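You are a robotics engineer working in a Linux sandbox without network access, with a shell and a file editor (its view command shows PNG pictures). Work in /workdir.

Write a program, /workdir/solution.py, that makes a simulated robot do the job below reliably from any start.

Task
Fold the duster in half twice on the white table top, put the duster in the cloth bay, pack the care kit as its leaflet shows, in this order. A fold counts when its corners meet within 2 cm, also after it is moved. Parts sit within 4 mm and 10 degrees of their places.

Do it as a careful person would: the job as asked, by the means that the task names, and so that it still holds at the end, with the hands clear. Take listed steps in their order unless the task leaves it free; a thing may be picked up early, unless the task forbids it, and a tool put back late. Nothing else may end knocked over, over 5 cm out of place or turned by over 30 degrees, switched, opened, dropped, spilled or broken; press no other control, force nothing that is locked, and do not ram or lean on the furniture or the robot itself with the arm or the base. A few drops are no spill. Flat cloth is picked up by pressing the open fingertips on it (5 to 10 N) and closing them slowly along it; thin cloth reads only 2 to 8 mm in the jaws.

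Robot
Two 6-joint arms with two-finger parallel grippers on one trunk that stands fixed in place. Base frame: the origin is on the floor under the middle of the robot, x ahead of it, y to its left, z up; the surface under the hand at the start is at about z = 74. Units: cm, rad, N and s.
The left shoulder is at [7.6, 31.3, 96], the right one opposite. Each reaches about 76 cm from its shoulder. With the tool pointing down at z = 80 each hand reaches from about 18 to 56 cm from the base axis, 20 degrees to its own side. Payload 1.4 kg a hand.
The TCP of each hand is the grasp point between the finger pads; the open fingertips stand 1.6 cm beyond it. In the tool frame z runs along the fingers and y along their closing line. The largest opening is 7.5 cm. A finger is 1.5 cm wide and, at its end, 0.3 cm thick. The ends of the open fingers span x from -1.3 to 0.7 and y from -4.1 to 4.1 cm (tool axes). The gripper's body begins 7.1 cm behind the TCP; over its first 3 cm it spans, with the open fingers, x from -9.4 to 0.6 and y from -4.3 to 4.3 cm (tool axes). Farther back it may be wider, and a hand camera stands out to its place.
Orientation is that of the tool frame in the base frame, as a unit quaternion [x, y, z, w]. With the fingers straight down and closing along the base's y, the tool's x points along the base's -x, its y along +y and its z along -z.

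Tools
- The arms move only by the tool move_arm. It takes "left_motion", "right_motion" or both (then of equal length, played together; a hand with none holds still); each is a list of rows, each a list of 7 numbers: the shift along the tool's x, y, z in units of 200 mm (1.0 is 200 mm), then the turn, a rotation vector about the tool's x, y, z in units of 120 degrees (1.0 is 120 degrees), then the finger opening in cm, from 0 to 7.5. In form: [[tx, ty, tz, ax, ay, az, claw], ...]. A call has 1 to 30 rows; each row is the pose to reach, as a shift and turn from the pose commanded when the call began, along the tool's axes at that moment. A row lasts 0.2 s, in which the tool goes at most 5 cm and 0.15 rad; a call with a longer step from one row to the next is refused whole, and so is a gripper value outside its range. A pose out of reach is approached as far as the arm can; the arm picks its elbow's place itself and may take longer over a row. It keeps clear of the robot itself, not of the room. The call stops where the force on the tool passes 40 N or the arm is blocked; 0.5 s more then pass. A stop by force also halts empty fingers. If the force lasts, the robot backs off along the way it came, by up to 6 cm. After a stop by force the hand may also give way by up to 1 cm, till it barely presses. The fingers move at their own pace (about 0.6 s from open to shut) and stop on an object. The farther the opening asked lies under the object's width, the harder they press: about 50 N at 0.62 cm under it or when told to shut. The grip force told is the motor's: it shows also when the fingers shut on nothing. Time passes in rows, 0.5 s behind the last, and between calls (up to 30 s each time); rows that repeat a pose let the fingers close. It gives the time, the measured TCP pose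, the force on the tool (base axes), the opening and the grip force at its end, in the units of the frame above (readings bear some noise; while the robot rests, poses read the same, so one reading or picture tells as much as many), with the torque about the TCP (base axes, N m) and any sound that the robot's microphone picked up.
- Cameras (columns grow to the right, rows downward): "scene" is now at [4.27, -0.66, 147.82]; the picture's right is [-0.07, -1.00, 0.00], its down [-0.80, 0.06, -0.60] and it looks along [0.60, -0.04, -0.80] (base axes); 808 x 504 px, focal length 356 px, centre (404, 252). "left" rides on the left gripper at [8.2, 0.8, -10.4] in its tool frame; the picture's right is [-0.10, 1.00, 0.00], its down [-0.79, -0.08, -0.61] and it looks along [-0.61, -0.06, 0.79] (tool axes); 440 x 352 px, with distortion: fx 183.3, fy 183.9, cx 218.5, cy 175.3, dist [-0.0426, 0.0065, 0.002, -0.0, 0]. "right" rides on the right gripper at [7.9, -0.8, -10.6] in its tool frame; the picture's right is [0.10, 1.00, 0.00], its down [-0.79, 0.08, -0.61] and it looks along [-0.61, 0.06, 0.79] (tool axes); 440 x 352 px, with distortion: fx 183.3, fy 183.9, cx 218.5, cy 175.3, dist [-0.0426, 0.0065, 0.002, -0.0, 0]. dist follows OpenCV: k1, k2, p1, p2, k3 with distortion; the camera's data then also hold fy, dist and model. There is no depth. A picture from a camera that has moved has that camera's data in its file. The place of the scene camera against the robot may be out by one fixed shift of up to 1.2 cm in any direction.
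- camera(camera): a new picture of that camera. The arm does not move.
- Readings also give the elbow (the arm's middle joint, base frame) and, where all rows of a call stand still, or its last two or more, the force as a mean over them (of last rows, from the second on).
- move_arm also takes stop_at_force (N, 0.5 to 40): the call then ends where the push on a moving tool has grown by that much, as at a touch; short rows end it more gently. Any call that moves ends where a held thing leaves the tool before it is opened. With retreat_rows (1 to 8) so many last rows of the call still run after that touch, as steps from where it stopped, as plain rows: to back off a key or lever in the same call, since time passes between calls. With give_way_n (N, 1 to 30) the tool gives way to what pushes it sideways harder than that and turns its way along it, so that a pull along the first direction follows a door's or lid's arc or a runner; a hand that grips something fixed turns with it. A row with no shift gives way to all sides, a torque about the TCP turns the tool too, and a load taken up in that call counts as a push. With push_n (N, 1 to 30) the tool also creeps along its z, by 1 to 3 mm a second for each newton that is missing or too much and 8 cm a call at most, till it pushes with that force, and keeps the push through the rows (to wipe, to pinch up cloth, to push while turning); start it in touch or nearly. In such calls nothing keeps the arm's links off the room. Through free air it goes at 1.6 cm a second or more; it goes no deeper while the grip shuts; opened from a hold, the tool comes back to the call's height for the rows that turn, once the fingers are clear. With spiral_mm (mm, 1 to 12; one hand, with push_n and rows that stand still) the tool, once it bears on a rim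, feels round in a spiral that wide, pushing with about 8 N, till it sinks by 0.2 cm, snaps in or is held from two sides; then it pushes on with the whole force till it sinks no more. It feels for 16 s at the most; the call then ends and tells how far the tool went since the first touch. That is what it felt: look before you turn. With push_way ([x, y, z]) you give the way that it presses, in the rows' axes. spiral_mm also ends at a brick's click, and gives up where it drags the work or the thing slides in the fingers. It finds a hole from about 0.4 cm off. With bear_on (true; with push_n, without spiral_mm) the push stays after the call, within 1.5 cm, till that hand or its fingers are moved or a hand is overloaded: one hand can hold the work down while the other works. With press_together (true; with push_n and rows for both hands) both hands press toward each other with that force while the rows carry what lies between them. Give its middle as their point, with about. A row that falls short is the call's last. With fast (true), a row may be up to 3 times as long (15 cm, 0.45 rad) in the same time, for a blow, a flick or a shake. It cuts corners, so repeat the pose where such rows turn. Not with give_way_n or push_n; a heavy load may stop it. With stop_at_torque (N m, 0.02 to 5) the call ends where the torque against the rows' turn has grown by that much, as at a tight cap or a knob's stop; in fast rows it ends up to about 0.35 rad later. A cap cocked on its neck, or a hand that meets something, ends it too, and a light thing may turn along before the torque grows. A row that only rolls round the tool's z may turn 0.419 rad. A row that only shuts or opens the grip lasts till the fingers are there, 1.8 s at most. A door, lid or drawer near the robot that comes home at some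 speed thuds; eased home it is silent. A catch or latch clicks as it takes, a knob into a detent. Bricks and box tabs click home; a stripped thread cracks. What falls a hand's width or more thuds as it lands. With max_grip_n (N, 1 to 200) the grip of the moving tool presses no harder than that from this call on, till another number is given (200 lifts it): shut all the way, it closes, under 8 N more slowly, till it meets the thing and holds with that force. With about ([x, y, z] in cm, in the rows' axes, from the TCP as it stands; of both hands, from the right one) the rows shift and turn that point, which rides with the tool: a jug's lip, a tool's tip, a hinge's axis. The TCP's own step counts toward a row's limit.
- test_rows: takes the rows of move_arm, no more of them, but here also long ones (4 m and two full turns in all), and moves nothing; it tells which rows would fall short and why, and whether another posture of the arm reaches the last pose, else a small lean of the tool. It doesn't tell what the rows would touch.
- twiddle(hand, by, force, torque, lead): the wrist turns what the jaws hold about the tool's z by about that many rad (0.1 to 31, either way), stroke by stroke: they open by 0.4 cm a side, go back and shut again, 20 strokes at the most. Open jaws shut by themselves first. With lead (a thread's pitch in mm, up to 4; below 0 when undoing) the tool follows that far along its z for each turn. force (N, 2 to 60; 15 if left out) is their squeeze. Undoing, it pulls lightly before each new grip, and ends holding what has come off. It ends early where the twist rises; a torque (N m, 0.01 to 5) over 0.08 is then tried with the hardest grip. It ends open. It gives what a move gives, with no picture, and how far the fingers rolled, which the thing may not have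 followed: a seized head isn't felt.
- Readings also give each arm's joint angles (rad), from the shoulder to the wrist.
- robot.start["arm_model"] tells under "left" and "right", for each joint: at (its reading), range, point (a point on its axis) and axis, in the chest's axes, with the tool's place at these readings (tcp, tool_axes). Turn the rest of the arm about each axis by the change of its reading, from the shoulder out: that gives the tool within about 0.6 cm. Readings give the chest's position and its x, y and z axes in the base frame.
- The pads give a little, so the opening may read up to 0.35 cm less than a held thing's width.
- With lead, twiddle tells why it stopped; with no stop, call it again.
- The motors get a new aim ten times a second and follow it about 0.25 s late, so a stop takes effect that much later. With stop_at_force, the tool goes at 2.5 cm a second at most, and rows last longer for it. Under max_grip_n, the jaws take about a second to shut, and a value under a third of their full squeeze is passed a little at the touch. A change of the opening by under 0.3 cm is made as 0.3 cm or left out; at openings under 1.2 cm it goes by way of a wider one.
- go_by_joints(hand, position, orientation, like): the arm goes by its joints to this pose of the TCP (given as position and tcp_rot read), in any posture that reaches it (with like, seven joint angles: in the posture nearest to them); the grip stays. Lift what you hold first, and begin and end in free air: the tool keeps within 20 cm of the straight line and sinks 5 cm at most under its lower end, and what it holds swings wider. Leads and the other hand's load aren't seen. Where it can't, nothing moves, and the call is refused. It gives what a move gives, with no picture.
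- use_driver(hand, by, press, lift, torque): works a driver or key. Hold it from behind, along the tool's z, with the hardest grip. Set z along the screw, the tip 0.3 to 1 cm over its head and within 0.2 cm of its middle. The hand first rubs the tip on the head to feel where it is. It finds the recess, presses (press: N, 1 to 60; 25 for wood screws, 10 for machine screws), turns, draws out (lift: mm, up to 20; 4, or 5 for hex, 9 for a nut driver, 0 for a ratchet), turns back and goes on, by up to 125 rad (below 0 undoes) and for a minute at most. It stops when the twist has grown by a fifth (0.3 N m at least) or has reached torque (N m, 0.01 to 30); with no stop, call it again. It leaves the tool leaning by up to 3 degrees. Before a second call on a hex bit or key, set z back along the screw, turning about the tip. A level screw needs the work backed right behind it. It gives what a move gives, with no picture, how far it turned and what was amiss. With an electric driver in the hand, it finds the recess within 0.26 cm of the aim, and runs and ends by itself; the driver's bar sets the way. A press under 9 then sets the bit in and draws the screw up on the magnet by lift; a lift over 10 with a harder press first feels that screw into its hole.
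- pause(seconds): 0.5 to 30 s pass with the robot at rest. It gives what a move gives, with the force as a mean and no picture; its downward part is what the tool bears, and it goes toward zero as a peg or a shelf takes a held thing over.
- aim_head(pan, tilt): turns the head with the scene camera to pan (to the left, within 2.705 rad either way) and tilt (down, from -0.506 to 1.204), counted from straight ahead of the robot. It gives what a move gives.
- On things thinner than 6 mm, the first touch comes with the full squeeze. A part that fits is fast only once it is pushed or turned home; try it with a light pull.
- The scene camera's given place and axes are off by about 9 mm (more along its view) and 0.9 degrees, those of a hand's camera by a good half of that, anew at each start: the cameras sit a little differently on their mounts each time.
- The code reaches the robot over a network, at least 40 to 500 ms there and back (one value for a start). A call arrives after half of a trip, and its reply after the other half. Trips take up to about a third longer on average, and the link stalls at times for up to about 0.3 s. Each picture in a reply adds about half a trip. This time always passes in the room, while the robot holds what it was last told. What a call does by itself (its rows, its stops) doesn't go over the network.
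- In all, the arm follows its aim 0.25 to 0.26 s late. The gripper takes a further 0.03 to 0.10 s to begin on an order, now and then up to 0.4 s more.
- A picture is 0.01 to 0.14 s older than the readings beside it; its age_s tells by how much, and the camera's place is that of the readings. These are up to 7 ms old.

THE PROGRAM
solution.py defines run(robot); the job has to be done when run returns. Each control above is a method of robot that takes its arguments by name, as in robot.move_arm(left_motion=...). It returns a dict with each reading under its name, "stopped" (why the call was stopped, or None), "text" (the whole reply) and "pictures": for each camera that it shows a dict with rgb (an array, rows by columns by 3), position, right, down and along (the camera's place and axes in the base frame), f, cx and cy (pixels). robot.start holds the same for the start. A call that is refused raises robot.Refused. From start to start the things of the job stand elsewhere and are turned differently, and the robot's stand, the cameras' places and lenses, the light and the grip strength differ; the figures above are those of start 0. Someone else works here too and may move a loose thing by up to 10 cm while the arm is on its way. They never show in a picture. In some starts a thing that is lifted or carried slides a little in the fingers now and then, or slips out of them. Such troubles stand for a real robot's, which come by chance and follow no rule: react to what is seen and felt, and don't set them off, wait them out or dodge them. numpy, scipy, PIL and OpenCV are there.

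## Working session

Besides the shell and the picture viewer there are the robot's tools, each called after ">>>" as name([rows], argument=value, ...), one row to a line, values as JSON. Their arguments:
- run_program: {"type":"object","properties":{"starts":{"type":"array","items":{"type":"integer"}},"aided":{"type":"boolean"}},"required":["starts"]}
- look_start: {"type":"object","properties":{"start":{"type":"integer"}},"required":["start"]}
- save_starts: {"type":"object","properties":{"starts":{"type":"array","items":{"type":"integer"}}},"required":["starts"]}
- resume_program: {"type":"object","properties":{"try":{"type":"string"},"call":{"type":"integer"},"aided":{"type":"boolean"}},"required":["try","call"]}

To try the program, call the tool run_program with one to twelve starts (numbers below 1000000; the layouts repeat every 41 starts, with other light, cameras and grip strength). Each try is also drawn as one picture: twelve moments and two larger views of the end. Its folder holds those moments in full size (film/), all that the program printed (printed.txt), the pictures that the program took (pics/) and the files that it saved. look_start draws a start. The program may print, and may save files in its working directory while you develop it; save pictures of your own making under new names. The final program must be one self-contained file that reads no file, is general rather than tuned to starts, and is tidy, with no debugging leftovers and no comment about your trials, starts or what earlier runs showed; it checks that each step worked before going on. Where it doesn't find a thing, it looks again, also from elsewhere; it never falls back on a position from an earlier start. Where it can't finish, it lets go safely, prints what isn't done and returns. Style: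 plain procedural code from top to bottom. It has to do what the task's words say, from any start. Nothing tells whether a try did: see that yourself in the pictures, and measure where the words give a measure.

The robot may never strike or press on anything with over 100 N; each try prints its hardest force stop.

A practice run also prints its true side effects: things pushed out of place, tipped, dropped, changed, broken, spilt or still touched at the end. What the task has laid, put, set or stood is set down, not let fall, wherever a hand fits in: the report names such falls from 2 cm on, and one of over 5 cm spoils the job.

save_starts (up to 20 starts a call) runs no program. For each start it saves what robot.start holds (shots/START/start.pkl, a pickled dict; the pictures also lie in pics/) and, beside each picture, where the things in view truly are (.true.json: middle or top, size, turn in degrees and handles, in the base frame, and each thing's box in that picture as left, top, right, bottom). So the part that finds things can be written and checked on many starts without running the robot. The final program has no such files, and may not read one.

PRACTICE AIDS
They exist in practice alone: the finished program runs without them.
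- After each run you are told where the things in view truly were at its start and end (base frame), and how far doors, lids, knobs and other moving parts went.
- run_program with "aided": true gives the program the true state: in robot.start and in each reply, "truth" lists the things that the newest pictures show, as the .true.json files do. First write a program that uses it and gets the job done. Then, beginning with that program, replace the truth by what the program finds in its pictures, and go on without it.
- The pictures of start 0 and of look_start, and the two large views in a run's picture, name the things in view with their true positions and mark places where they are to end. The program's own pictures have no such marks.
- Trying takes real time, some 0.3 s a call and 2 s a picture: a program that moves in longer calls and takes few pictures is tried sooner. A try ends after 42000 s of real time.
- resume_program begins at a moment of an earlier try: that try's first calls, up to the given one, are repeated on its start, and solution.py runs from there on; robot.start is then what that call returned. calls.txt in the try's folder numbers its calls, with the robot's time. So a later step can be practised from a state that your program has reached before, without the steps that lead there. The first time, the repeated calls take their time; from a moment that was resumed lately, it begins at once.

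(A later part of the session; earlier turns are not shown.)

```bash
cd /workdir/dev && sed -n 1,420p e_cloth.py
```

```text
# ---------------------------------------------------------------- seeing the duster

CLOTH = 28.8
CLOTH_Z = TABLE_Z + 0.15
SPACING = 0.25


def cloth_mask(view, pale=False):
    """Which pixels show the orange duster. Seen at a flat angle it is pale; against the caddy's card it must not be."""
    view = leaving_out(view, [placed(PARTS[name]["edges"][0], pose) for name, pose in S["parts"].items()])
    caddy = np.vstack([placed(CADDY["edges"][0] * [1, 1, up], S["caddy"]) for up in (0, 1)])
    off_caddy = leaving_out(view, [caddy])["free"] > 0
    red, yellow, _ = np.moveaxis(cv2.GaussianBlur(view["tones"], (0, 0), 0.6), -1, 0)
    core = (red > 0.26) & (red < 0.72) & (yellow > np.where(off_caddy, 0.3 if pale else 0.52, 0.6))
    core = cv2.dilate(cv2.morphologyEx(np.uint8(core), cv2.MORPH_OPEN, np.ones((2, 2))), np.ones((5, 5)))
    return core * (red + yellow > np.where(off_caddy, 0.45 if pale else 0.55, 0.9)) * view["free"]


def outline_along(contour, places):
    """The places along a contour in a grid of them, anticlockwise in even steps."""
    points = places[contour[:, 0, 1], contour[:, 0, 0], :2]
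    points = points if cv2.contourArea(np.float32(points), oriented=True) > 0 else points[::-1]
    points = sum(np.roll(points, shift, 0) for shift in (-1, 0, 1)) / 3
    way = np.append(0, np.cumsum(np.linalg.norm(np.diff(points, axis=0), axis=1)))
    return np.stack([np.interp(np.arange(0, way[-1], SPACING), way, column) for column in points.T], 1)


def cloth_outline(view):
    """The duster's outline on the table, or None."""
    x, y = (middle + np.arange(-half, half, 0.125) for middle, half in zip(S["table"], TABLE_HALF + 2))
    places = np.stack(np.broadcast_arrays(x, y[:, None], CLOTH_Z), -1)
    covered = sample(np.float32(cloth_mask(view)), project(view, places), 0)
    contours = cv2.findContours(np.uint8(cv2.GaussianBlur(covered, (0, 0), 1.0) > 0.45), cv2.RETR_EXTERNAL,
                                cv2.CHAIN_APPROX_NONE)[0]
    largest = max(contours, key=cv2.contourArea, default=None)
    return None if largest is None or cv2.contourArea(largest) < 12 * 64 else outline_along(largest, places)


def area_of(outline):
    return cv2.contourArea(np.float32(outline))


def see_cloth(tag=""):
    """The duster's outline from the head; if it does not show there, from the hands that are free."""
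    view = look("scene")
    outline = cloth_outline(view)
    top(tag, view, outline)  # DEV
    for hand in SIDE:
        if outline is None and not any(map(has_cloth, SIDE)):
            views = overviews(at(S["zone"] + [8, 20 * SIDE[hand]], TABLE_Z), hand)
            outlines = [cloth_outline(view) for view in views]
            outline = max((one for one in outlines if one is not None), key=area_of, default=None)
    if outline is None:
        raise Failed("the duster is not to be found")
    return outline


def line_of(points):
    """The line through these points: a point on it, its direction, and their mean distance from it."""
    _, sizes, axes = np.linalg.svd(points - points.mean(0), full_matrices=False)
    return points.mean(0), axes[0] * np.sign(axes[0] @ (points[-1] - points[0])), sizes[1] / math.sqrt(len(points))


def leg_of(outline, corner, way, first, last):
    """The outline between two distances from a corner, anticlockwise (way 1) or clockwise."""
    return outline[(corner["index"] + int(way) * np.arange(round(first / SPACING), round(last / SPACING))) % len(outline)]


def corner_at(outline, index, first, last):
    """The corner at this point of the outline, judged by its legs between two distances from there: its tip, the way
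    into the cloth, and a flaw below 1 if it is square. Legs that begin farther off pass over a dog-ear."""
    corner = {"index": index, "tip": outline[index], "legs": last}
    (a, along_a, rough_a), (b, along_b, rough_b) = (line_of(leg_of(outline, corner, way, first, last)) for way in (1, -1))
    angle = wrap(angle_of(along_b) - angle_of(along_a))
    corner["inward"] = heading(angle_of(along_a) + angle % (2 * math.pi) / 2)
    if not 0.6 < angle < 2.5:
        return dict(corner, flaw=9.0)
    crossing = a + along_a * np.linalg.solve(np.column_stack([along_a, -along_b]), b - a)[0]
    blunt = max(0.0, norm(crossing - corner["tip"]) - first + 0.55)
    flaw = norm([(angle - math.pi / 2) / 0.5, max(rough_a, rough_b) / 0.25, blunt / 0.9, 0.6 * (first > 1)])
    tip = corner["tip"] + (crossing - corner["tip"]) * (flaw < 1) * (1.0 if first > 1 else 0.5)
    return dict(corner, tip=tip, flaw=flaw, ear=math.sqrt(2) * np.linalg.norm(outline - tip, axis=1).min())


def sharp_points(outline, steps, least):
    """The indices at which an outline, taken over so many steps either way, bends outwards by at least this angle."""
    ahead, behind = np.roll(outline, -steps, 0) - outline, outline - np.roll(outline, steps, 0)
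    bend = np.arctan2(behind[:, 0] * ahead[:, 1] - behind[:, 1] * ahead[:, 0], (ahead * behind).sum(1))
    sharpest = np.max([np.roll(bend, shift) for shift in range(1 - steps, steps)], 0)
    return np.nonzero((bend == sharpest) & (bend > least))[0]


def corners_of(outline):
    """The corners at all points where the outline sticks out."""
    legs = [(0.75, 4.75), (2.75, 7.0)] + [(5.5, 11.0)] * (openness(outline) > 0.76)
    return [min((corner_at(outline, i, *leg) for leg in legs), key=lambda corner: corner["flaw"])
            for i in sharp_points(outline, 8, 0.6)]


def corner_in(view, corner, reach, z=CLOTH_Z):
    """Fits a right angle to the duster in a close picture, within reach of this corner. Gives it, or None."""
    legs = corner.get("legs", 4.75)
    steps = np.arange(-reach - legs - 1.5, reach + legs + 1.5, 0.1)
    pixels = project(view, np.stack(np.broadcast_arrays(corner["tip"][0] + steps, corner["tip"][1] + steps[:, None], z), -1))
    free = sample(view["free"], pixels, 0)
    inside = cv2.GaussianBlur((2 * sample(np.float32(cloth_mask(view, True)), pixels, 0) - 1) * free, (0, 0), 2.0)
    shifts, best = grid((-reach, -reach), (reach, reach), 0.1), (0.55, None)
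    lengths, depths = np.repeat(np.linspace(0.18, 0.95, 13) * legs, 6), np.tile(np.linspace(-0.75, 0.75, 6), 13)
    for turn in np.linspace(-8, 8, 13) / legs ** 2:
        a, b = (heading(angle_of(corner["inward"]) + turn + side * math.pi / 4) for side in (1, -1))
        probes = np.vstack([np.outer(lengths, a) + np.outer(depths, b), np.outer(lengths, b) + np.outer(depths, a)])
        scores = (sample(inside, (shifts[:, None] + probes - steps[0]) / 0.1) * np.tile(np.sign(depths), 2)).mean(1)
        scores -= 0.02 * np.linalg.norm(shifts, axis=1) + 0.05 * abs(turn)
        if scores.max() > best[0]:
            shift = shifts[scores.argmax()]
            blunt = sample(inside, (shift + np.array([[1.1, 1.1], [1.7, 0.5], [0.5, 1.7]]) @ [a, b] - steps[0]) / 0.1).mean() < 0
            best = (scores.max(), dict(corner, tip=corner["tip"] + shift, inward=unit(a + b), blunt=blunt, fit=scores.max()))
    found = best[1] or corner  # DEV
    keep(view, view["name"] + "_corner", [at(found["tip"] + 3 * k * heading(angle_of(found["inward"]) + s * math.pi / 4), z) for k in (0, 1) for s in (1, -1)])  # DEV
    print("corner", view["name"], "%.2f" % best[0], corner["tip"], found["tip"] - corner["tip"], "%.2f" % wrap(angle_of(found["inward"]) - angle_of(corner["inward"])), near_corner(found["tip"]), "BLUNT" * int(found.get("blunt", 0)))  # DEV
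    return best[1]


def rectangle_of(outline):
    """The rectangle round an outline: its middle, its long side's heading (ahead or to the right), length and width."""
    middle, sizes, angle = cv2.minAreaRect(np.float32(outline))
    angle = wrap(math.radians(angle + 90 * (sizes[1] > sizes[0])) + math.pi / 4, math.pi) - math.pi / 4
    return np.array(middle), angle, max(sizes), min(sizes)


def openness(outline):
    return area_of(outline) / CLOTH ** 2


# ---------------------------------------------------------------- holding the duster

# A scoop has one fingertip on the table this far outside an edge, and the other on the cloth this far inside it.
OUTSIDE, DEEP = 1.2, 4.0
# The hands scoop an edge this far in from its corners, and pinch a corner this far from its tip.
INSET, OFF_TIP = 1.5, 2.7
# Held by a hem, the duster hangs this long.
HANGS = 25.8
# One layer reads less than this between the fingers when it is pinched from above, and when it is scooped.
TOP_LAYER, ONE_LAYER = 0.225, 0.26
# Laying an end down, the fingers trail by this angle and stop this far short of its place.
TRAIL, HELD = 0.65, 2.3
# The hands keep an edge taut by drawing this much apart.
TAUT = 0.6


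class LostHold(Exception):
    """The duster is not in the fingers as it should be."""


def has_cloth(hand):
    return S["grip"][hand] < 0.5 and gap(hand) > max(0.07, S["grip"][hand] + 0.03)


def tip_of(hand):
    return placed(TIP, S["pose"][hand])


def lag_of(hand, most):
    """How far the soft arm has stayed behind its aim."""
    return np.clip(S["aim"][hand][0] - S["pose"][hand][0], -most, most)


def between_hands():
    return (tip_of("left") - tip_of("right"))[:2]


def holding(hand, spot, height, R, towards=None):
    """The pose with the fingertips at this height over spot, leaning outwards as far as the reach needs."""
    tip = at(spot, S["felt table"][hand] + height)
    axis = at(left_of(heading(bearing(hand, spot)) if towards is None else towards), 0)
    for lean in np.arange(0, 1.2, 0.025):
        leant = rot(-lean * axis) @ R
        if margin(hand, tip - leant @ TIP, leant, slice(1, 4)) > 0.1:
            break
    return tip - leant @ TIP, leant


def pitch_for(span):
    """How far two hands that face each other lean apart, with their fingertips this far from each other."""
    return max(0.22, 1.12 - 0.045 * span)


def facing(end, ahead, span, stations):
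    """The ways of both hands, facing each other across a line that runs ahead to end, through stations: how far
    short of that end, how high, and how much the fingers trail."""
    along = left_of(ahead)
    return {hand: [holding(hand, end + side * span / 2 * along - short * ahead, height,
                           rot(at(along * sum(trail), 0)) @ tool(angle_of(-side * along), pitch_for(span)), ahead)
                   for short, height, *trail in stations] for hand, side in SIDE.items()}


def abreast(stations, span):
    """The same over the zone, through stations (how far from its near end, how high)."""
    return facing(S["zone"], heading(0), span, [(-x, height) for x, height in stations])


def in_caddy_frame(spots):
    return (spots - S["caddy"][0][:2]) @ S["caddy"][1][:2, :2]


def level_at(spot):
    """How high over the table the duster rests at this spot."""
    x, y = in_caddy_frame(spot)
    if abs(x) > CADDY_HALF[0] or abs(y) > CADDY_HALF[1]:
        return 0.0
    return FLOOR_Z if x > BAY_X - BAY_HALF else FOAM_Z


def cloth_obstacles():
    """What a hand has to keep off when it reaches for the duster, which may lie on the caddy or in its bay."""
    things = obstacles(("duster", "caddy", "bay"))
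    pieces = [(-11, 0, 6.35, 11, FOAM_Z - 0.6)] + [(BAY_X + 10.8 * x, 10.8 * y, 0.5 + 10.5 * abs(y), 0.5 + 10.5 * abs(x), RIM_Z)
                                                   for x, y in ((1, 0), (-1, 0), (0, 1), (0, -1))]
    for k, (x, y, half_x, half_y, height) in enumerate(pieces):
        things[k] = (chain(S["caddy"], (np.array([x, y, 0]), np.eye(3))), np.array([half_x, half_y, height]), False)
    return things


def pinching(hand, spot, yaws, pitch):
    """The first pose with both fingertips on spot, closing across one of yaws and clear of everything; or None."""
    things = cloth_obstacles()
    for yaw in yaws:
        for lean in sorted(pitch + np.arange(-0.7, 0.6, 0.1), key=lambda lean: abs(lean - pitch - 0.01)):
            R = tool(yaw, lean)
            pose = (at(spot, TABLE_Z + level_at(spot) + 0.7 * abs(math.sin(lean))) - R @ TIP, R)
            if -0.55 < lean < 0.75 and min(margin(hand, *raised(pose, up)) for up in (0, 5)) > 0.08 and \
                    clearance(placed(hand_points(5.5), raised(pose, 0.3)), things) > 0.6 and has_room(hand, pose):
                return pose
    return None


def hold_at(hand, spot, yaws, pitch, opening=DEEP + OUTSIDE, corner=None, still=(0, 0)):
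    """A plan for a pinch, or None if the hand cannot get there. The hand's camera will aim it by the corner. The
    finger on the side that still points to keeps its place while they close."""
    pose = pinching(hand, spot, yaws, pitch)
    return pose and {"pose": pose, "spot": spot, "yaws": np.array(yaws), "pitch": pitch, "opening": opening,
                     "corner": corner, "still": np.array(still)}


def corner_hold(hand, corner, way, pitch, inset, depth, outside=OUTSIDE):
    """The plan for pinching the edge that leaves a corner anticlockwise (way 1) or clockwise: inset along that edge,
    with one fingertip at this depth inside it and the other one outside."""
    along, inward = (heading(angle_of(corner["inward"]) + side * way * math.pi / 4) for side in (-1, 1))
    return hold_at(hand, corner["tip"] + along * inset + inward * (depth - outside) / 2,
                   angle_of(along) + np.array([0, 0.25, -0.25]), pitch, depth + outside, corner, inward * (outside > 0))


def fit_together(holds):
    """Whether both hands can take their holds, and the poses a little higher, without meeting each other."""
    if not all(holds.values()):
        return False
    poses = {hand: holds[hand]["pose"] for hand in SIDE}
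    clouds = [placed(hand_points(5.5), pose) for pose in poses.values()]
    nearer = 0.5 * unit(poses["right"][0] - poses["left"][0]) - [0, 1.2, 0]
    places = {hand: [poses[hand][0] + nearer * side * inward + UP * up
                     for inward, up in ((-6, 14), (1, 14), (1, 9), (1, 5), (1, 0.5))] for hand, side in SIDE.items()}
    ways = {hand: [(p, reachable_pose(hand, p, wrist_angles(hand, *poses[hand]))) for p in places[hand]] for hand in SIDE}
    return cKDTree(clouds[0]).query(clouds[1])[0].min() > 2.5 and accepted(ways)


def approach(goals):
    """Takes the empty hands over everything to these poses; one after the other if they meet on the way."""
    if all(norm(goal[0] - S["aim"][hand][0]) < 16 for hand, goal in goals.items()) and \
            travel({hand: [raised(goal, 1.0), goal, goal] for hand, goal in goals.items()}):
        return
    ways = {hand: way_over(hand, goal) for hand, goal in goals.items()}
    if not travel({hand: way[:1] * (max(map(len, ways.values())) - len(way)) + way for hand, way in ways.items()}):
        withdraw([hand for hand in SIDE if not has_cloth(hand)])
        if not all(go_over(hand, goal) for hand, goal in sorted(goals.items(), key=lambda pair: -pair[1][0][0])):
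            raise LostHold


def press(frames, force, **options):
    """Runs the rows with the fingertips pressed on what lies under them."""
    down = np.mean([R.T @ -UP for _, R, _ in frames[0].values()], 0)
    return play(frames, push_n=force, push_way=[float(v) for v in unit(down)], **options)


def give_of(hand, pose):
    """How far a pressed arm gives: outwards, and along its fingers."""
    return 0.018 * (pose[0] - BASE[hand])[:2] + 1.3 * pose[1][:2, 2]


def bear_evenly(poses, force):
    """Presses the open fingertips down at these poses and rolls the hands till both tips bear alike."""
    shifts = {hand: -give_of(hand, pose) for hand, pose in poses.items()}
    turns = {hand: at(0.025 * left_of(heading(bearing(hand, p))), 0) for hand, (p, R) in poses.items()}
    gains, levers = {hand: 0.02 for hand in poses}, {hand: 0.0 for hand in poses}
    for rows in (7, 3, 3, 3, 3, 3):
        press([{hand: (S["aim"][hand][0] + at(shifts[hand] * share, -0.04 * (k + 1)),
                       rot(turns[hand] * share) @ S["aim"][hand][1], S["grip"][hand]) for hand in poses}
               for k, share in enumerate(np.linspace(0, 1, rows) if rows > 3 else np.ones(rows))], force)
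        bearing_well = []
        for hand, pose in poses.items():
            axis = unit(np.cross(pose[1][:, 1], UP))
            twist, load = axis @ S["last"][hand + "_wrist_torque"], S["last"][hand + "_ft_force"][2]
            lever = np.clip(100 * twist / max(load, 3.0) / (S["grip"][hand] / 2), -1, 1)
            gains[hand] *= 0.55 if lever * levers[hand] < -0.1 else 1.0
            shifts[hand], turns[hand] = 0.5 * (placed(TIP, pose) - tip_of(hand))[:2], gains[hand] * lever * axis
            levers[hand] = lever
            bearing_well.append(abs(lever) < 0.45 and load > 0.7 * force)
            print("   bear", hand, "%.2f" % lever, load, -2 * shifts[hand])  # DEV
        if all(bearing_well):
            break
    for hand, pose in poses.items():
        S["felt table"][hand] = TABLE_Z + np.clip((tip_of(hand) - placed(TIP, pose))[2] - 0.1, -0.7, 0.7)


def pinch(holds, force, lead):
    """Pinches up the cloth as planned and lifts it a little. A fingertip sticks on the table, so the soft arms can be
    told to go inwards by lead beforehand, and to lean that way."""
    poses, openings = ({hand: hold[key] for hand, hold in holds.items()} for key in ("pose", "opening"))
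    if not play(rows_through([{hand: (*raised(pose, up), openings[hand]) for hand, pose in poses.items()}
                              for up in (3.0, 1.2, 0.8)], 3.0)):
        raise LostHold
    behind = {hand: lag_of(hand, 0.8) for hand in poses}
    play([{hand: (p + behind[hand] * [1, 1, 0.5] + UP * 0.5, R, openings[hand]) for hand, (p, R) in poses.items()}] * 2)
    bear_evenly(poses, force)
    down = {hand: tip_of(hand) - placed(TIP, pose) for hand, pose in poses.items()}  # DEV
    for _ in range(3):
        openings = {hand: min(openings[hand], gap(hand)) * (gap(hand) > 0.5) for hand in poses}
        shares = [0, 0] * (lead > 0) + [*np.linspace(0, 1, round(max(openings.values()) / 0.4) + 1), 1]
        if press([{hand: (S["aim"][hand][0] + at(holds[hand]["still"] * (lead + share * opening / 2), -0.04 * (k + 1)),
                          rot(at(0.01 * lead * left_of(holds[hand]["still"]), 0)) @ S["aim"][hand][1],
                          float(opening * (1 - share))) for hand, opening in openings.items()}
                  for k, share in enumerate(shares)], force):
            break
        lead = 0.0
    S["grip"].update({hand: 0.0 for hand in poses})
    got = {hand: tip_of(hand) - placed(TIP, pose) for hand, pose in poses.items()}  # DEV
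    play(rows_through([{hand: (*raised(S["aim"][hand], 4.0), 0.0) for hand in poses}] * 2, 2.0))
    resync(*poses)
    if max(map(gap, poses)) > 0.5:
        set_grip(poses, [0.0] * 4)
    picture(list(poses)[0])  # DEV
    for hand in poses: print("   pinch", hand, placed(TIP, poses[hand])[:2], "open %.1f" % holds[hand]["opening"], "down", down[hand], "got", got[hand], "gap", gap(hand), near_corner3(tip_of(hand)))  # DEV


def aimed(hand, hold, layers, reach=2.5):
    """The same plan after a look with the hand's camera; None if the duster is no longer there, or its corner is
    not found where several layers are to be taken."""
    view, corner, spot = look(hand), hold["corner"], hold["spot"]
    z = CLOTH_Z + 0.1 * (layers - 1) + level_at(spot)
    seen = corner and corner_in(view, corner, reach, z)
    if seen is None:
        pixels = project(view, np.column_stack([grid(spot - 3.5, spot + 3.5, 0.5), np.full(225, z)]))
        covered = sample(np.float32(cloth_mask(view, True)), pixels, 0).sum()
        return hold if covered >= 0.15 * sample(view["free"], pixels, 0).sum() and layers == 1 else None
    turn = wrap(angle_of(seen["inward"]) - angle_of(corner["inward"]))
    R = rot([0, 0, turn])[:2, :2]
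    return hold_at(hand, seen["tip"] + R @ (spot - corner["tip"]), hold["yaws"] + turn, hold["pitch"], hold["opening"],
                   seen, R @ hold["still"]) or (hold if layers == 1 else None)


def hovering(hold):
    """The pose over a hold from which the hand's camera also sees its corner."""
    p, R = hold["pose"]
    to_corner = hold["corner"]["tip"] - hold["spot"] if hold["corner"] else np.zeros(2)
    return p + at(unit(to_corner) * max(0.3 * norm(to_corner), norm(to_corner) - 2.5), 5.0), R


def next_try(hold, layers, too_thick):
    """The plan after a pinch that got nothing: it reaches farther in; or that got too much: it moves along the edge."""
    if too_thick:
        return dict(hold, opening=hold["opening"] - 0.5, spot=hold["spot"] + 2 * heading(hold["yaws"][0]))
    more, steady = (0.8, 0.5) if layers == 1 else (0.1 * layers, 1.0)
    return dict(hold, opening=min(OPEN, hold["opening"] + more), spot=hold["spot"] + more / 2 * hold["still"],
                still=steady * hold["still"])


def take_up(holds, force=6, layers=1):
    """The hands go to their holds and pinch up the duster, trying again where they get nothing, or more than the top
    layer that they were meant to take. Gives the holds taken."""
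    S["grip"].update({hand: hold["opening"] for hand, hold in holds.items()})
    approach({hand: hovering(hold) for hand, hold in holds.items()})
    hands = list(holds)
    for tries in range(3 + 2 * (layers > 1)):
        holds = dict(holds, **{hand: aimed(hand, holds[hand], layers) for hand in hands})
        if not all(holds.values()):
            break
        pinch({hand: holds[hand] for hand in hands}, force, 1.6 * (layers == 2))
        too_thick = [hand for hand in hands if tries < 2 and holds[hand]["corner"] and not holds[hand]["still"].any()
                     and gap(hand) > TOP_LAYER]
        if too_thick:
            print("   too thick", too_thick)  # DEV
            travel({hand: [raised(S["aim"][hand], -1.8)] for hand in too_thick}, 1.0)
            let_go(*too_thick, wide=4.0)
        hands = [hand for hand in holds if not has_cloth(hand) or gap(hand) < 0.12 * (layers > 1)]
        if not hands:
            return holds
        holds.update({hand: next_try(holds[hand], layers, hand in too_thick) for hand in hands})
        play([{hand: (*hovering(holds[hand]), holds[hand]["opening"]) for hand in hands}] * 3)
    raise LostHold


def carry_cloth(ways, step=3.0):
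    """Takes the hands that hold the duster along their ways. After a stop they go on if they still hold it."""
    frames = rows_through(frames_along(ways, step))
    for _ in range(4):
        if play(frames) or not all(map(has_cloth, ways)):
            break
        nearest = np.argmin([sum(norm(frame[hand][0] - S["pose"][hand][0]) for hand in ways) for frame in frames])
        frames = frames[min(nearest + 2, len(frames) - 1):]
    if not all(has_cloth(hand) and norm(way[-1][0] - S["pose"][hand][0]) < 8 for hand, way in ways.items()):
        raise LostHold


def let_go(*hands, wide=3.0):
    """Opens the fingers close over the table and lifts them off the cloth."""
    play([{hand: (*raised(S["aim"][hand], 0.05 * k), wide * min(k, 5) / 5) for hand in hands} for k in range(1, 7)])
    travel({hand: [raised(S["aim"][hand], 7.0)] for hand in hands}, step=2.5)
```

```bash
cd /workdir/dev && sed -n 420,790p e_cloth.py
```

```text
def withdraw(hands=tuple(SIDE)):
    """Takes the hands up and apart, then out of the head's view."""
    ways = {}
    for hand in hands:
        p, R = S["aim"][hand]
        if abs(p[1]) < 40:
            away = p + [max(0.0, 28 - p[0]), 8 * SIDE[hand], 7 * (p[2] < 92)]
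            ways[hand] = [(away, wrist_pose(hand, away, wrist_angles(hand, p, R)))]
    if ways:
        travel(ways)
    park(*hands)


def trailing_way(hand):
    """A way that lifts the duster off the table and draws it across the zone, so that its farthest corner trails."""
    side, here = SIDE[hand], tip_of(hand)[:2]
    first, last = S["zone"] + [7, -16 * side], S["zone"] + [12, 18 * side]
    way = [(here, 8 + 2 * level_at(here)), (0.6 * here + 0.4 * (S["zone"] + [12, 0]), 28), (first + [2, 6 * side], 39), (first, 39),
           (0.9 * first + 0.1 * last, 34), (0.1 * first + 0.9 * last, 4), (last, 2)]
    return [holding(hand, spot, height, tool(-0.7 * side, 0.3)) for spot, height in way]


def lay_aside():
    """After a mishap: lays down in the zone what a hand still holds, and takes the hands away."""
    resync(*SIDE)
    holders = [hand for hand in SIDE if has_cloth(hand)]
    high = any(tip_of(hand)[2] > TABLE_Z + 8 for hand in holders)
    if len(holders) == 2 and high:
        travel(abreast([(2, 20), (20, 2)], max(11.0, norm(between_hands()) - 1)))
    empty = [hand for hand in SIDE if hand not in holders]
    S["grip"].update({hand: 3.0 for hand in empty})
    withdraw(empty)
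    if len(holders) == 1 and high:
        travel({holders[0]: trailing_way(holders[0])})
    if holders:
        travel({hand: [raised(S["aim"][hand], min(0.0, TABLE_Z + level_at(tip_of(hand)[:2]) + 2 - tip_of(hand)[2]))]
                for hand in holders})
        let_go(*holders)
    withdraw()


# ---------------------------------------------------------------- spreading the duster

def hanging_stations(x):
    """Stations that lift the duster from where the hands hold it till it hangs free at x."""
    here = (tip_of("left") + tip_of("right"))[0] / 2 - S["zone"][0]
    return [(0.85 * here + 0.15 * x, 13), (0.4 * here + 0.6 * x, 25), (x, HANGS + 4)]


def lay_out(span, length=None):
    """Lifts the duster by both hands and lays it down going away from the robot, so that its lower end trails.
    If it is not known how long it hangs, the hands first draw it taut."""
    first, last = (max(21.0 - S["zone"][0], -7), (1.5, 1.6)) if length else (-4.0, (3, 2.2))
    carry_cloth(abreast(hanging_stations(first), span))
    while span - norm(between_hands()) < 1.2 and span < 40 and not length:
        span += 2.5
        carry_cloth(abreast([(first, HANGS + 4)], span))
    if not length:
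        span = norm(between_hands())
        length = HANGS - 6 * (span > 31)
    print("taut at", round(norm(between_hands()), 1), gap("left"), gap("right"))  # DEV
    # The lower end first only grazes the table, so that it trails and does not tuck under.
    graze = [(first, length + 0.8)] * 4 + [(5, length - 0.9), (9, length - 3)]
    carry_cloth(abreast(graze + [(length + last[0], last[1])], span), 2.0)
    S["trailing"] = S["zone"]


def edge_hold(hand, corner, way, pitch, top_only):
    """The plan for taking an edge at its corner, or beside a dog-ear. With both fingertips on the cloth it takes only
    the top layer."""
    inset = corner["ear"] + 1 if corner.get("ear", 0) > 2.4 else INSET
    return corner_hold(hand, corner, way, pitch, *((inset + 0.6, 5.7, -0.5) if top_only else (inset, DEEP)))


def by_edge(outline, corners):
    """Hangs the duster by the corners of an edge that faces the robot. If it lay open, it is then folded in half;
    else it is laid out again."""
    top_only, pitch = openness(outline) < 0.6, pitch_for(norm(corners["left"]["tip"] - corners["right"]["tip"]) - 2 * INSET)
    holds = {hand: edge_hold(hand, corner, SIDE[hand], pitch, top_only) for hand, corner in corners.items()}
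    if not fit_together(holds):
        return False
    top("edge", pts=[hold["spot"] for hold in holds.values()], outline=outline); print("EDGE", top_only)  # DEV
    if openness(outline) > 0.72: mark("edge%d" % _N[0])  # DEV
    seen = [hold["corner"] for hold in take_up(holds).values()]
    length, span = norm(seen[0]["tip"] - seen[1]["tip"]), norm(between_hands())
    whole = openness(outline) > 0.72 and length > CLOTH - 0.6 and span > 25 and not any(corner.get("blunt", True) for corner in seen)
    print("   edge %.2f span %.2f" % (length, span), whole, gap("left"), gap("right"))  # DEV
    if not (whole and max(map(gap, SIDE)) < ONE_LAYER and first_fold(span + TAUT)):
        lay_out(span, HANGS - top_only)
        smooth_far_hem()
    return True


def smooth_far_hem():
    """Lets go of the hem by which the duster was laid out, and brushes its corners till they lie open."""
    held = (tip_of("left") + tip_of("right"))[:2] / 2
    print("HELD", tip_of("left"), tip_of("right"))  # DEV
    slip_off(heading(0), min(5.0, S["table"][0] + 9 - held[0]))
    far = end_corners(held + [HELD + 0.5, 0], heading(0), CLOTH)
    print("SMOOTH", tr())  # DEV
    for again in (False, True):
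        for hand, corner in list(far.items()):
            seen = corner_in(look(hand), corner, 3.5) or dict(corner, blunt=True)
            if again and not seen["blunt"] and norm(seen["tip"] - corner["tip"]) < 1.2:
                del far[hand]
            else:
                far[hand] = dict(corner, tip=np.maximum(seen["tip"], [corner["tip"][0] - 1.0, -math.inf]))
        if far:
            brush(far, 10.0)


def turn_out(near, far, holds, mirrored):
    """The near hand takes a corner, the other one the edge beside it. They hang the duster and lay it out sideways,
    so that the corner's other edge comes to face the robot."""
    take_up(holds)
    side, span = SIDE[near], np.clip(norm(between_hands()), 17.0, 19.5)
    across, out = heading(-0.44 * side), heading(1.13 * side)
    inner = np.array([max(32.5, S["zone"][0] + 3), max(-10.0, S["table"][1] - 7) if near == "left" else 10.0])
    start, way = (inner - out * 2, out) if mirrored else (inner + out * (HANGS + 3), -out)

    def ways(stations):
        return {near: [holding(near, spot, height, tool(angle_of(across), 0.3)) for spot, height in stations],
                far: [holding(far, spot + span * across, max(height, 3.5), tool(bearing(far, spot + span * across)))
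                      for spot, height in stations]}

    carry_cloth({hand: [raised(S["aim"][hand], 8.0)] for hand in SIDE})
    carry_cloth(ways([(start + 8 * way + [2, 0], HANGS + 6), (start, HANGS + 6)]))
    stations = ((0, HANGS + 1.5), (2, HANGS - 1), (HANGS + 1, 3.5), (HANGS + 4, 0.8))
    carry_cloth(ways([(start + way * gone, height) for gone, height in stations]))
    let_go(*SIDE, wide=5.0)
    S["trailing"] = start


def by_corner(outline, corner, way):
    """Takes a square corner and the straight edge that leaves it this way round."""
    leg = leg_of(outline, corner, way, 0, 26)
    near, far = sorted(SIDE, key=lambda hand: SIDE[hand] * (leg[81] - corner["tip"])[1])
    at_corner = edge_hold(near, corner, way, 0.3, openness(outline) < 0.6)
    for k in (81, 89, 73, 95) if at_corner else ():
        spot = leg[k] + 3.0 * way * left_of(unit(leg[k + 8] - leg[k - 8]))
        holds = {near: at_corner, far: hold_at(far, spot, bearing(far, spot) + np.array([0, 0.5, -0.5, 1, -1]), 0.0)}
        if fit_together(holds):
            top("turn", pts=[hold["spot"] for hold in holds.values()], outline=outline); print("TURN", near, way)  # DEV
            turn_out(near, far, holds, way != SIDE[near])
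            return True
    return False


def end_hold(hand, end, other):
    """The plan for pinching a point that sticks out, facing the other hand's point."""
    along = other - end["tip"]
    inward = unit(end["inward"] + 0.3 * unit(along))
    return hold_at(hand, end["tip"] + OFF_TIP * inward, [angle_of(inward + weight * unit(along)) for weight in (0.5, 2, 9)],
                   pitch_for(norm(along) - 4))


def by_ends(outline, left, right):
    """Takes two points that stick out and lays the duster out between them."""
    holds = {"left": end_hold("left", left, right["tip"]), "right": end_hold("right", right, left["tip"])}
    if not fit_together(holds):
        return False
    top("ends", pts=[hold["spot"] for hold in holds.values()], outline=outline); print("ENDS")  # DEV
    take_up(holds)
    lay_out(max(norm(between_hands()) - 1, 15.0))
    let_go(*SIDE)
    return True


def by_point(outline, edge, inward):
    """One hand takes the top layer near the border and draws the duster across the zone. The other one takes the
    corner that trails, and both lay it out."""
    for hand in sorted(SIDE, key=lambda hand: norm(edge - BASE[hand][:2]) + 15 * SIDE[hand] * inward[1]):
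        hold = hold_at(hand, edge + 4.2 * inward, angle_of(inward) + np.array([0, 0.5, -0.5, math.pi, 1, -1]), 0.1, 4.6)
        if hold:
            break
    else:
        return False
    top("trail", pts=[hold["spot"]], outline=outline); print("TRAIL")  # DEV
    take_up({hand: hold})
    carry_cloth({hand: trailing_way(hand)}, 3.5)
    other, held = other_hand(hand), tip_of(hand)[:2]
    tail = max(corners_of(see_cloth("tail")), key=lambda end: norm(end["tip"] - held), default=None)
    hold = tail and norm(tail["tip"] - held) > 18 and end_hold(other, tail, held)
    if hold and gap(hand) < 0.45:
        take_up({other: hold})
        lay_out(max(norm(between_hands()) - 1, 15.0))
        let_go(*SIDE)
    else:
        let_go(hand)
        S["trailing"] = tail["tip"] if tail else S["zone"]
    return True


def near_corners(outline):
    """The corners that face the robot if the duster lies nearly square, whether they show or not; else None."""
    middle, angle, length, width = rectangle_of(outline)
    ahead = heading(wrap(angle, math.pi / 2))
    across = np.ptp(outline @ left_of(ahead))
    if openness(outline) < 0.7 or area_of(outline) < 0.85 * length * width or abs(across - CLOTH) > 1.5:
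        return None
    corners = end_corners(middle + ahead * (((outline - middle) @ ahead).min() + 0.3), -ahead, across - 0.6)
    return {hand: dict(corner, ear=math.sqrt(2) * np.linalg.norm(outline - corner["tip"], axis=1).min())
            for hand, corner in corners.items()}


def by_brush(_, corners):
    """Brushes these curled corners open, which face the robot."""
    print("BRUSHNEAR", {hand: round(corner["ear"], 1) for hand, corner in corners.items()}, tr())  # DEV
    brush(corners, 8.0, -0.5)
    return True


def ways_to_spread(outline):
    """What the duster might be taken by: (merit, the step, its arguments)."""
    corners, middle, is_open, found = corners_of(outline), outline.mean(0), openness(outline) > 0.33, []
    for first in corners:
        from_tail, flaw = norm(first["tip"] - S["trailing"]), min(first["flaw"], 1.5)
        found.append((8 + 25 * (not is_open) + 0.5 * norm(first["tip"] - middle) - 0.2 * from_tail - 2 * flaw, by_point,
                      (first["tip"], unit(first["inward"] + unit(middle - first["tip"])))))
        for way in (1, -1):
            rough = line_of(leg_of(outline, first, way, 1, 21))[2]
            if flaw < 1 and rough < 0.55 and is_open:
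                found.append((39 - 8 * flaw - 0.3 * from_tail - 10 * rough, by_corner, (first, way)))
        for second in corners:
            between, along = first["tip"] - second["tip"], (second["index"] - first["index"]) % len(outline) * SPACING
            length, flaws = norm(between), (flaw, min(second["flaw"], 1.5))
            if unit(between)[1] > 0.5 and length > 17:
                merit = min(length, 28) - 4 * sum(flaws) - 0.3 * (first["tip"] + second["tip"] - 2 * middle)[0]
                found.append((merit - 10 * (along > length + 8 and openness(outline) > 0.6), by_ends, (first, second)))
                if max(flaws) < 1.1 and 24.5 < length < CLOTH + 1.4 and 21 < along < length + 1.5 and openness(outline) > 0.45:
                    merit = 65 if length > CLOTH - 1.2 else 40
                    found.append((merit - sum(flaws), by_edge, ({"left": first, "right": second},)))
    near = near_corners(outline)
    if near:
        found.append((52, by_edge, (near,)))
        curled = {hand: corner for hand, corner in near.items() if 1.5 < corner["ear"] < 7}
        if curled and S["last step"] == "by_edge":
            found.append((70, by_brush, (curled,)))
    for k in range(0, len(outline), 16):
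        found.append((0.0, by_point, (outline[k - 4], left_of(unit(outline[k] - outline[k - 8])))))
    return found


def spread_more(outline):
    """Makes the most promising step towards a duster that hangs by one hem. The longer this takes, the more the choice
    is varied; a step is not readily made twice running, least of all after a mishap."""
    def rank(way):
        again = (way[1].__name__ == S["last step"]) * ((way[1] is not by_corner) + S["losses"])
        return (S["chance"] + 4 * S["losses"]) * S["dice"].normal() - way[0] + 15 * again

    S["chance"] = min(S["chance"] + 0.5, 5.0)
    for _, step, arguments in sorted(ways_to_spread(outline), key=rank):
        S["last step"] = step.__name__
        if step(outline, *arguments):
            return
    raise Failed("the duster lies out of reach")


# ---------------------------------------------------------------- folding

# How far short of the far end, and how high, the hands pass as they lay half of the duster down and turn back over it.
FOLDING = [(1, HANGS - 0.9), (5, 23), (10.5, 20), (15, 17.3), (18.3, 14.5), (16, 11), (13, 9.2), (9.5, 6.3, 0.3 * TRAIL)]


def end_corners(end, outward, width):
    """By hand, the corners of an end of this width as they should be."""
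    along = left_of(outward) * np.sign(outward[0])
    return {hand: {"tip": end + side * width / 2 * along, "inward": unit(-outward - side * along), "legs": 7.0}
            for hand, side in SIDE.items()}


def open_along(way, steps, hands=tuple(SIDE)):
    """Lets go of what was laid down going this way. The fingers on that side keep their place while the others open;
    each step gives the opening, and how far the hands have gone on and up."""
    start, frames = {hand: S["aim"][hand] for hand in hands}, []
    for opening, ahead, up in steps:
        frames.append({})
        for hand, (p, R) in start.items():
            tip = placed(TIP, (p, R)) + R[:, 1] * np.sign(R[:2, 1] @ -way) * opening / 2 + at(way * ahead, up)
            frames[-1][hand] = (*holding(hand, tip[:2], tip[2] - S["felt table"][hand], R), opening)
    play(frames)


def slip_off(way, reach=5.0):
    """The fingers open a little as they go on, so that the hem unrolls between them and slides out."""
    steps = [(0.7, 0.6, 0)] + [(1.5, ahead, 0) for ahead in np.arange(1.4, reach, 0.67)]
    open_along(way, steps + [(3.0, reach + 0.3, 1.0), (4.5, reach + 0.3, 3.5)])


def lay_on(far, span):
    """Lays the hem that the hands hold on the far corners, a little short of the end that the second fold will turn
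    over. Gives these corners as last seen."""
    ahead = -left_of(unit(far["left"]["tip"] - far["right"]["tip"]))
    for stations in ([(HELD + 3.0, 3.1, TRAIL)] * 2, [(HELD + 0.8, 1.6, TRAIL)] + [(HELD, 1.1, TRAIL)] * 2):
        ends = {hand: corner["tip"] + lag_of(hand, 3.0)[:2] * [0, 1] for hand, corner in far.items()}
        carry_cloth(facing((ends["left"] + ends["right"]) / 2 - [0, 0.3], ahead, span, stations), 1.2)
        if len(stations) == 2:
            far = {hand: corner_in(look(hand), dict(corner, legs=4.75), 1.5, CLOTH_Z + 0.2) or corner for hand, corner in far.items()}
    for hand in SIDE: keep(look(hand), "down"); print("DOWN", hand, "tip-far", (tip_of(hand)[:2] - far[hand]["tip"]) @ np.array([ahead, left_of(ahead)]).T, tr() and [(np.array(c) + at(gauge(), 0) - tip_of(hand)).round(1).tolist() for c in tr()[0] if norm(c - tip_of(hand)) < 7])  # DEV
    slip_off(ahead)
    return far, ahead


def brush(corners, start, yaw=0.5):
    """A pinch leaves a corner curled. From start inside these corners, the shut fingertips feel for the cloth, pass
    outwards close over it, and press the corners flat. They make up for the arms' lag on the way."""
    def poses(inside, height):
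        return {hand: (at(corner["tip"] + corner["inward"] * [inside, min(inside, 5.0)], levels[hand] + height)
                       - axes[hand] @ TIP + behind[hand], axes[hand]) for hand, corner in corners.items()}

    def run_through(stations):
        return play(rows_through([{hand: (*pose, 0.0) for hand, pose in poses(*station).items()} for station in stations], 0.8))

    axes = {hand: holding(hand, corner["tip"], 0.0, tool(-yaw * SIDE[hand]))[1] for hand, corner in corners.items()}
    levels = {hand: S["felt table"][hand] + level_at(corner["tip"] + start * corner["inward"]) for hand, corner in corners.items()}
    behind = {hand: np.zeros(3) for hand in corners}
    S["grip"].update({hand: 0.0 for hand in corners})
    approach(poses(start + 2, 4.0))
    for k, stations in enumerate([[(start, 2.0)], [(start + 1.5, 2.2), (start, 0.9)], [(start - 1, 0.55), (4.5, 0.55)]]):
        if not run_through(stations + stations[-1:]):
            break
        behind = {hand: lag_of(hand, 2.0) for hand in corners}
        patted("brush%d" % k, corners, levels)  # DEV
        if k == 0:
            run_through([(start, -1.0)] * 2)
            levels = {hand: tip_of(hand)[2] for hand in corners}
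            patted("level", corners, S["felt table"])  # DEV
    else:
        run_through([(0.7, 0.5)] + [(0.7, -1.0)] * 3)
        patted("pressed", corners, levels)  # DEV
    travel({hand: [raised(S["aim"][hand], 3.0), pose] for hand, pose in poses(2.5, 5.0).items()}, 1.5)
    patted("free", corners, levels)  # DEV


def first_fold(span):
    """With a hem in the hands: hangs the duster, lays its lower half down towards the robot and the hem on its far
    end. Tells whether that end came to lie flat; if not, the hands still hold the duster."""
    end = np.array([max(43.0, S["zone"][0] + 14.5), max(0.5, S["zone"][1])])
    carry_cloth(abreast(hanging_stations(end[0] + 8 - S["zone"][0]), span))
    carry_cloth(facing(end, heading(0), span, [(-8, HANGS + 2)] + [(-8, HANGS + 0.8)] * 4 + FOLDING), 1.5)
    far = {hand: corner_in(look(hand), corner, 4.0) for hand, corner in end_corners(end, heading(0), CLOTH).items()}
    between = all(far.values()) and far["left"]["tip"] - far["right"]["tip"]
    print("FAR", between, norm(between), tr())  # DEV
    if abs(norm(between) - CLOTH - 0.3) > 1.3 or abs(between[0]) > 1.5 or \
            any(corner["fit"] < 0.68 + 0.04 * corner["blunt"] for corner in far.values()):
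        return False
    far, ahead = lay_on(far, span)
    S["folds"] = 1
    for hand in SIDE: keep(look(hand), "laid" + hand)  # DEV
    print("LAID", strip_err(ahead))  # DEV
    brush(far, 6.0)
    S["askew"] = not layers_meet(far, 2.3)
    return True


def unfold(outline):
    """Takes the top layer of a first fold that has gone wrong and lays the duster out again."""
    middle, angle, length, width = rectangle_of(outline)
    ahead = heading(angle + math.pi / 2)
    holds = {hand: corner_hold(hand, corner, -SIDE[hand], pitch_for(length - 5), 2.5, 6.6, -2.0)
             for hand, corner in end_corners(middle + ahead * width / 2, ahead, length).items()}
    print("UNFOLD")  # DEV
    if fit_together(holds):
        take_up(holds)
        lay_out(norm(between_hands()), HANGS - 2.2)
        smooth_far_hem()


def turn_strip(outline):
    """Presses both hands on the duster that is folded once and turns it till it points ahead, clear of the leaflet."""
```

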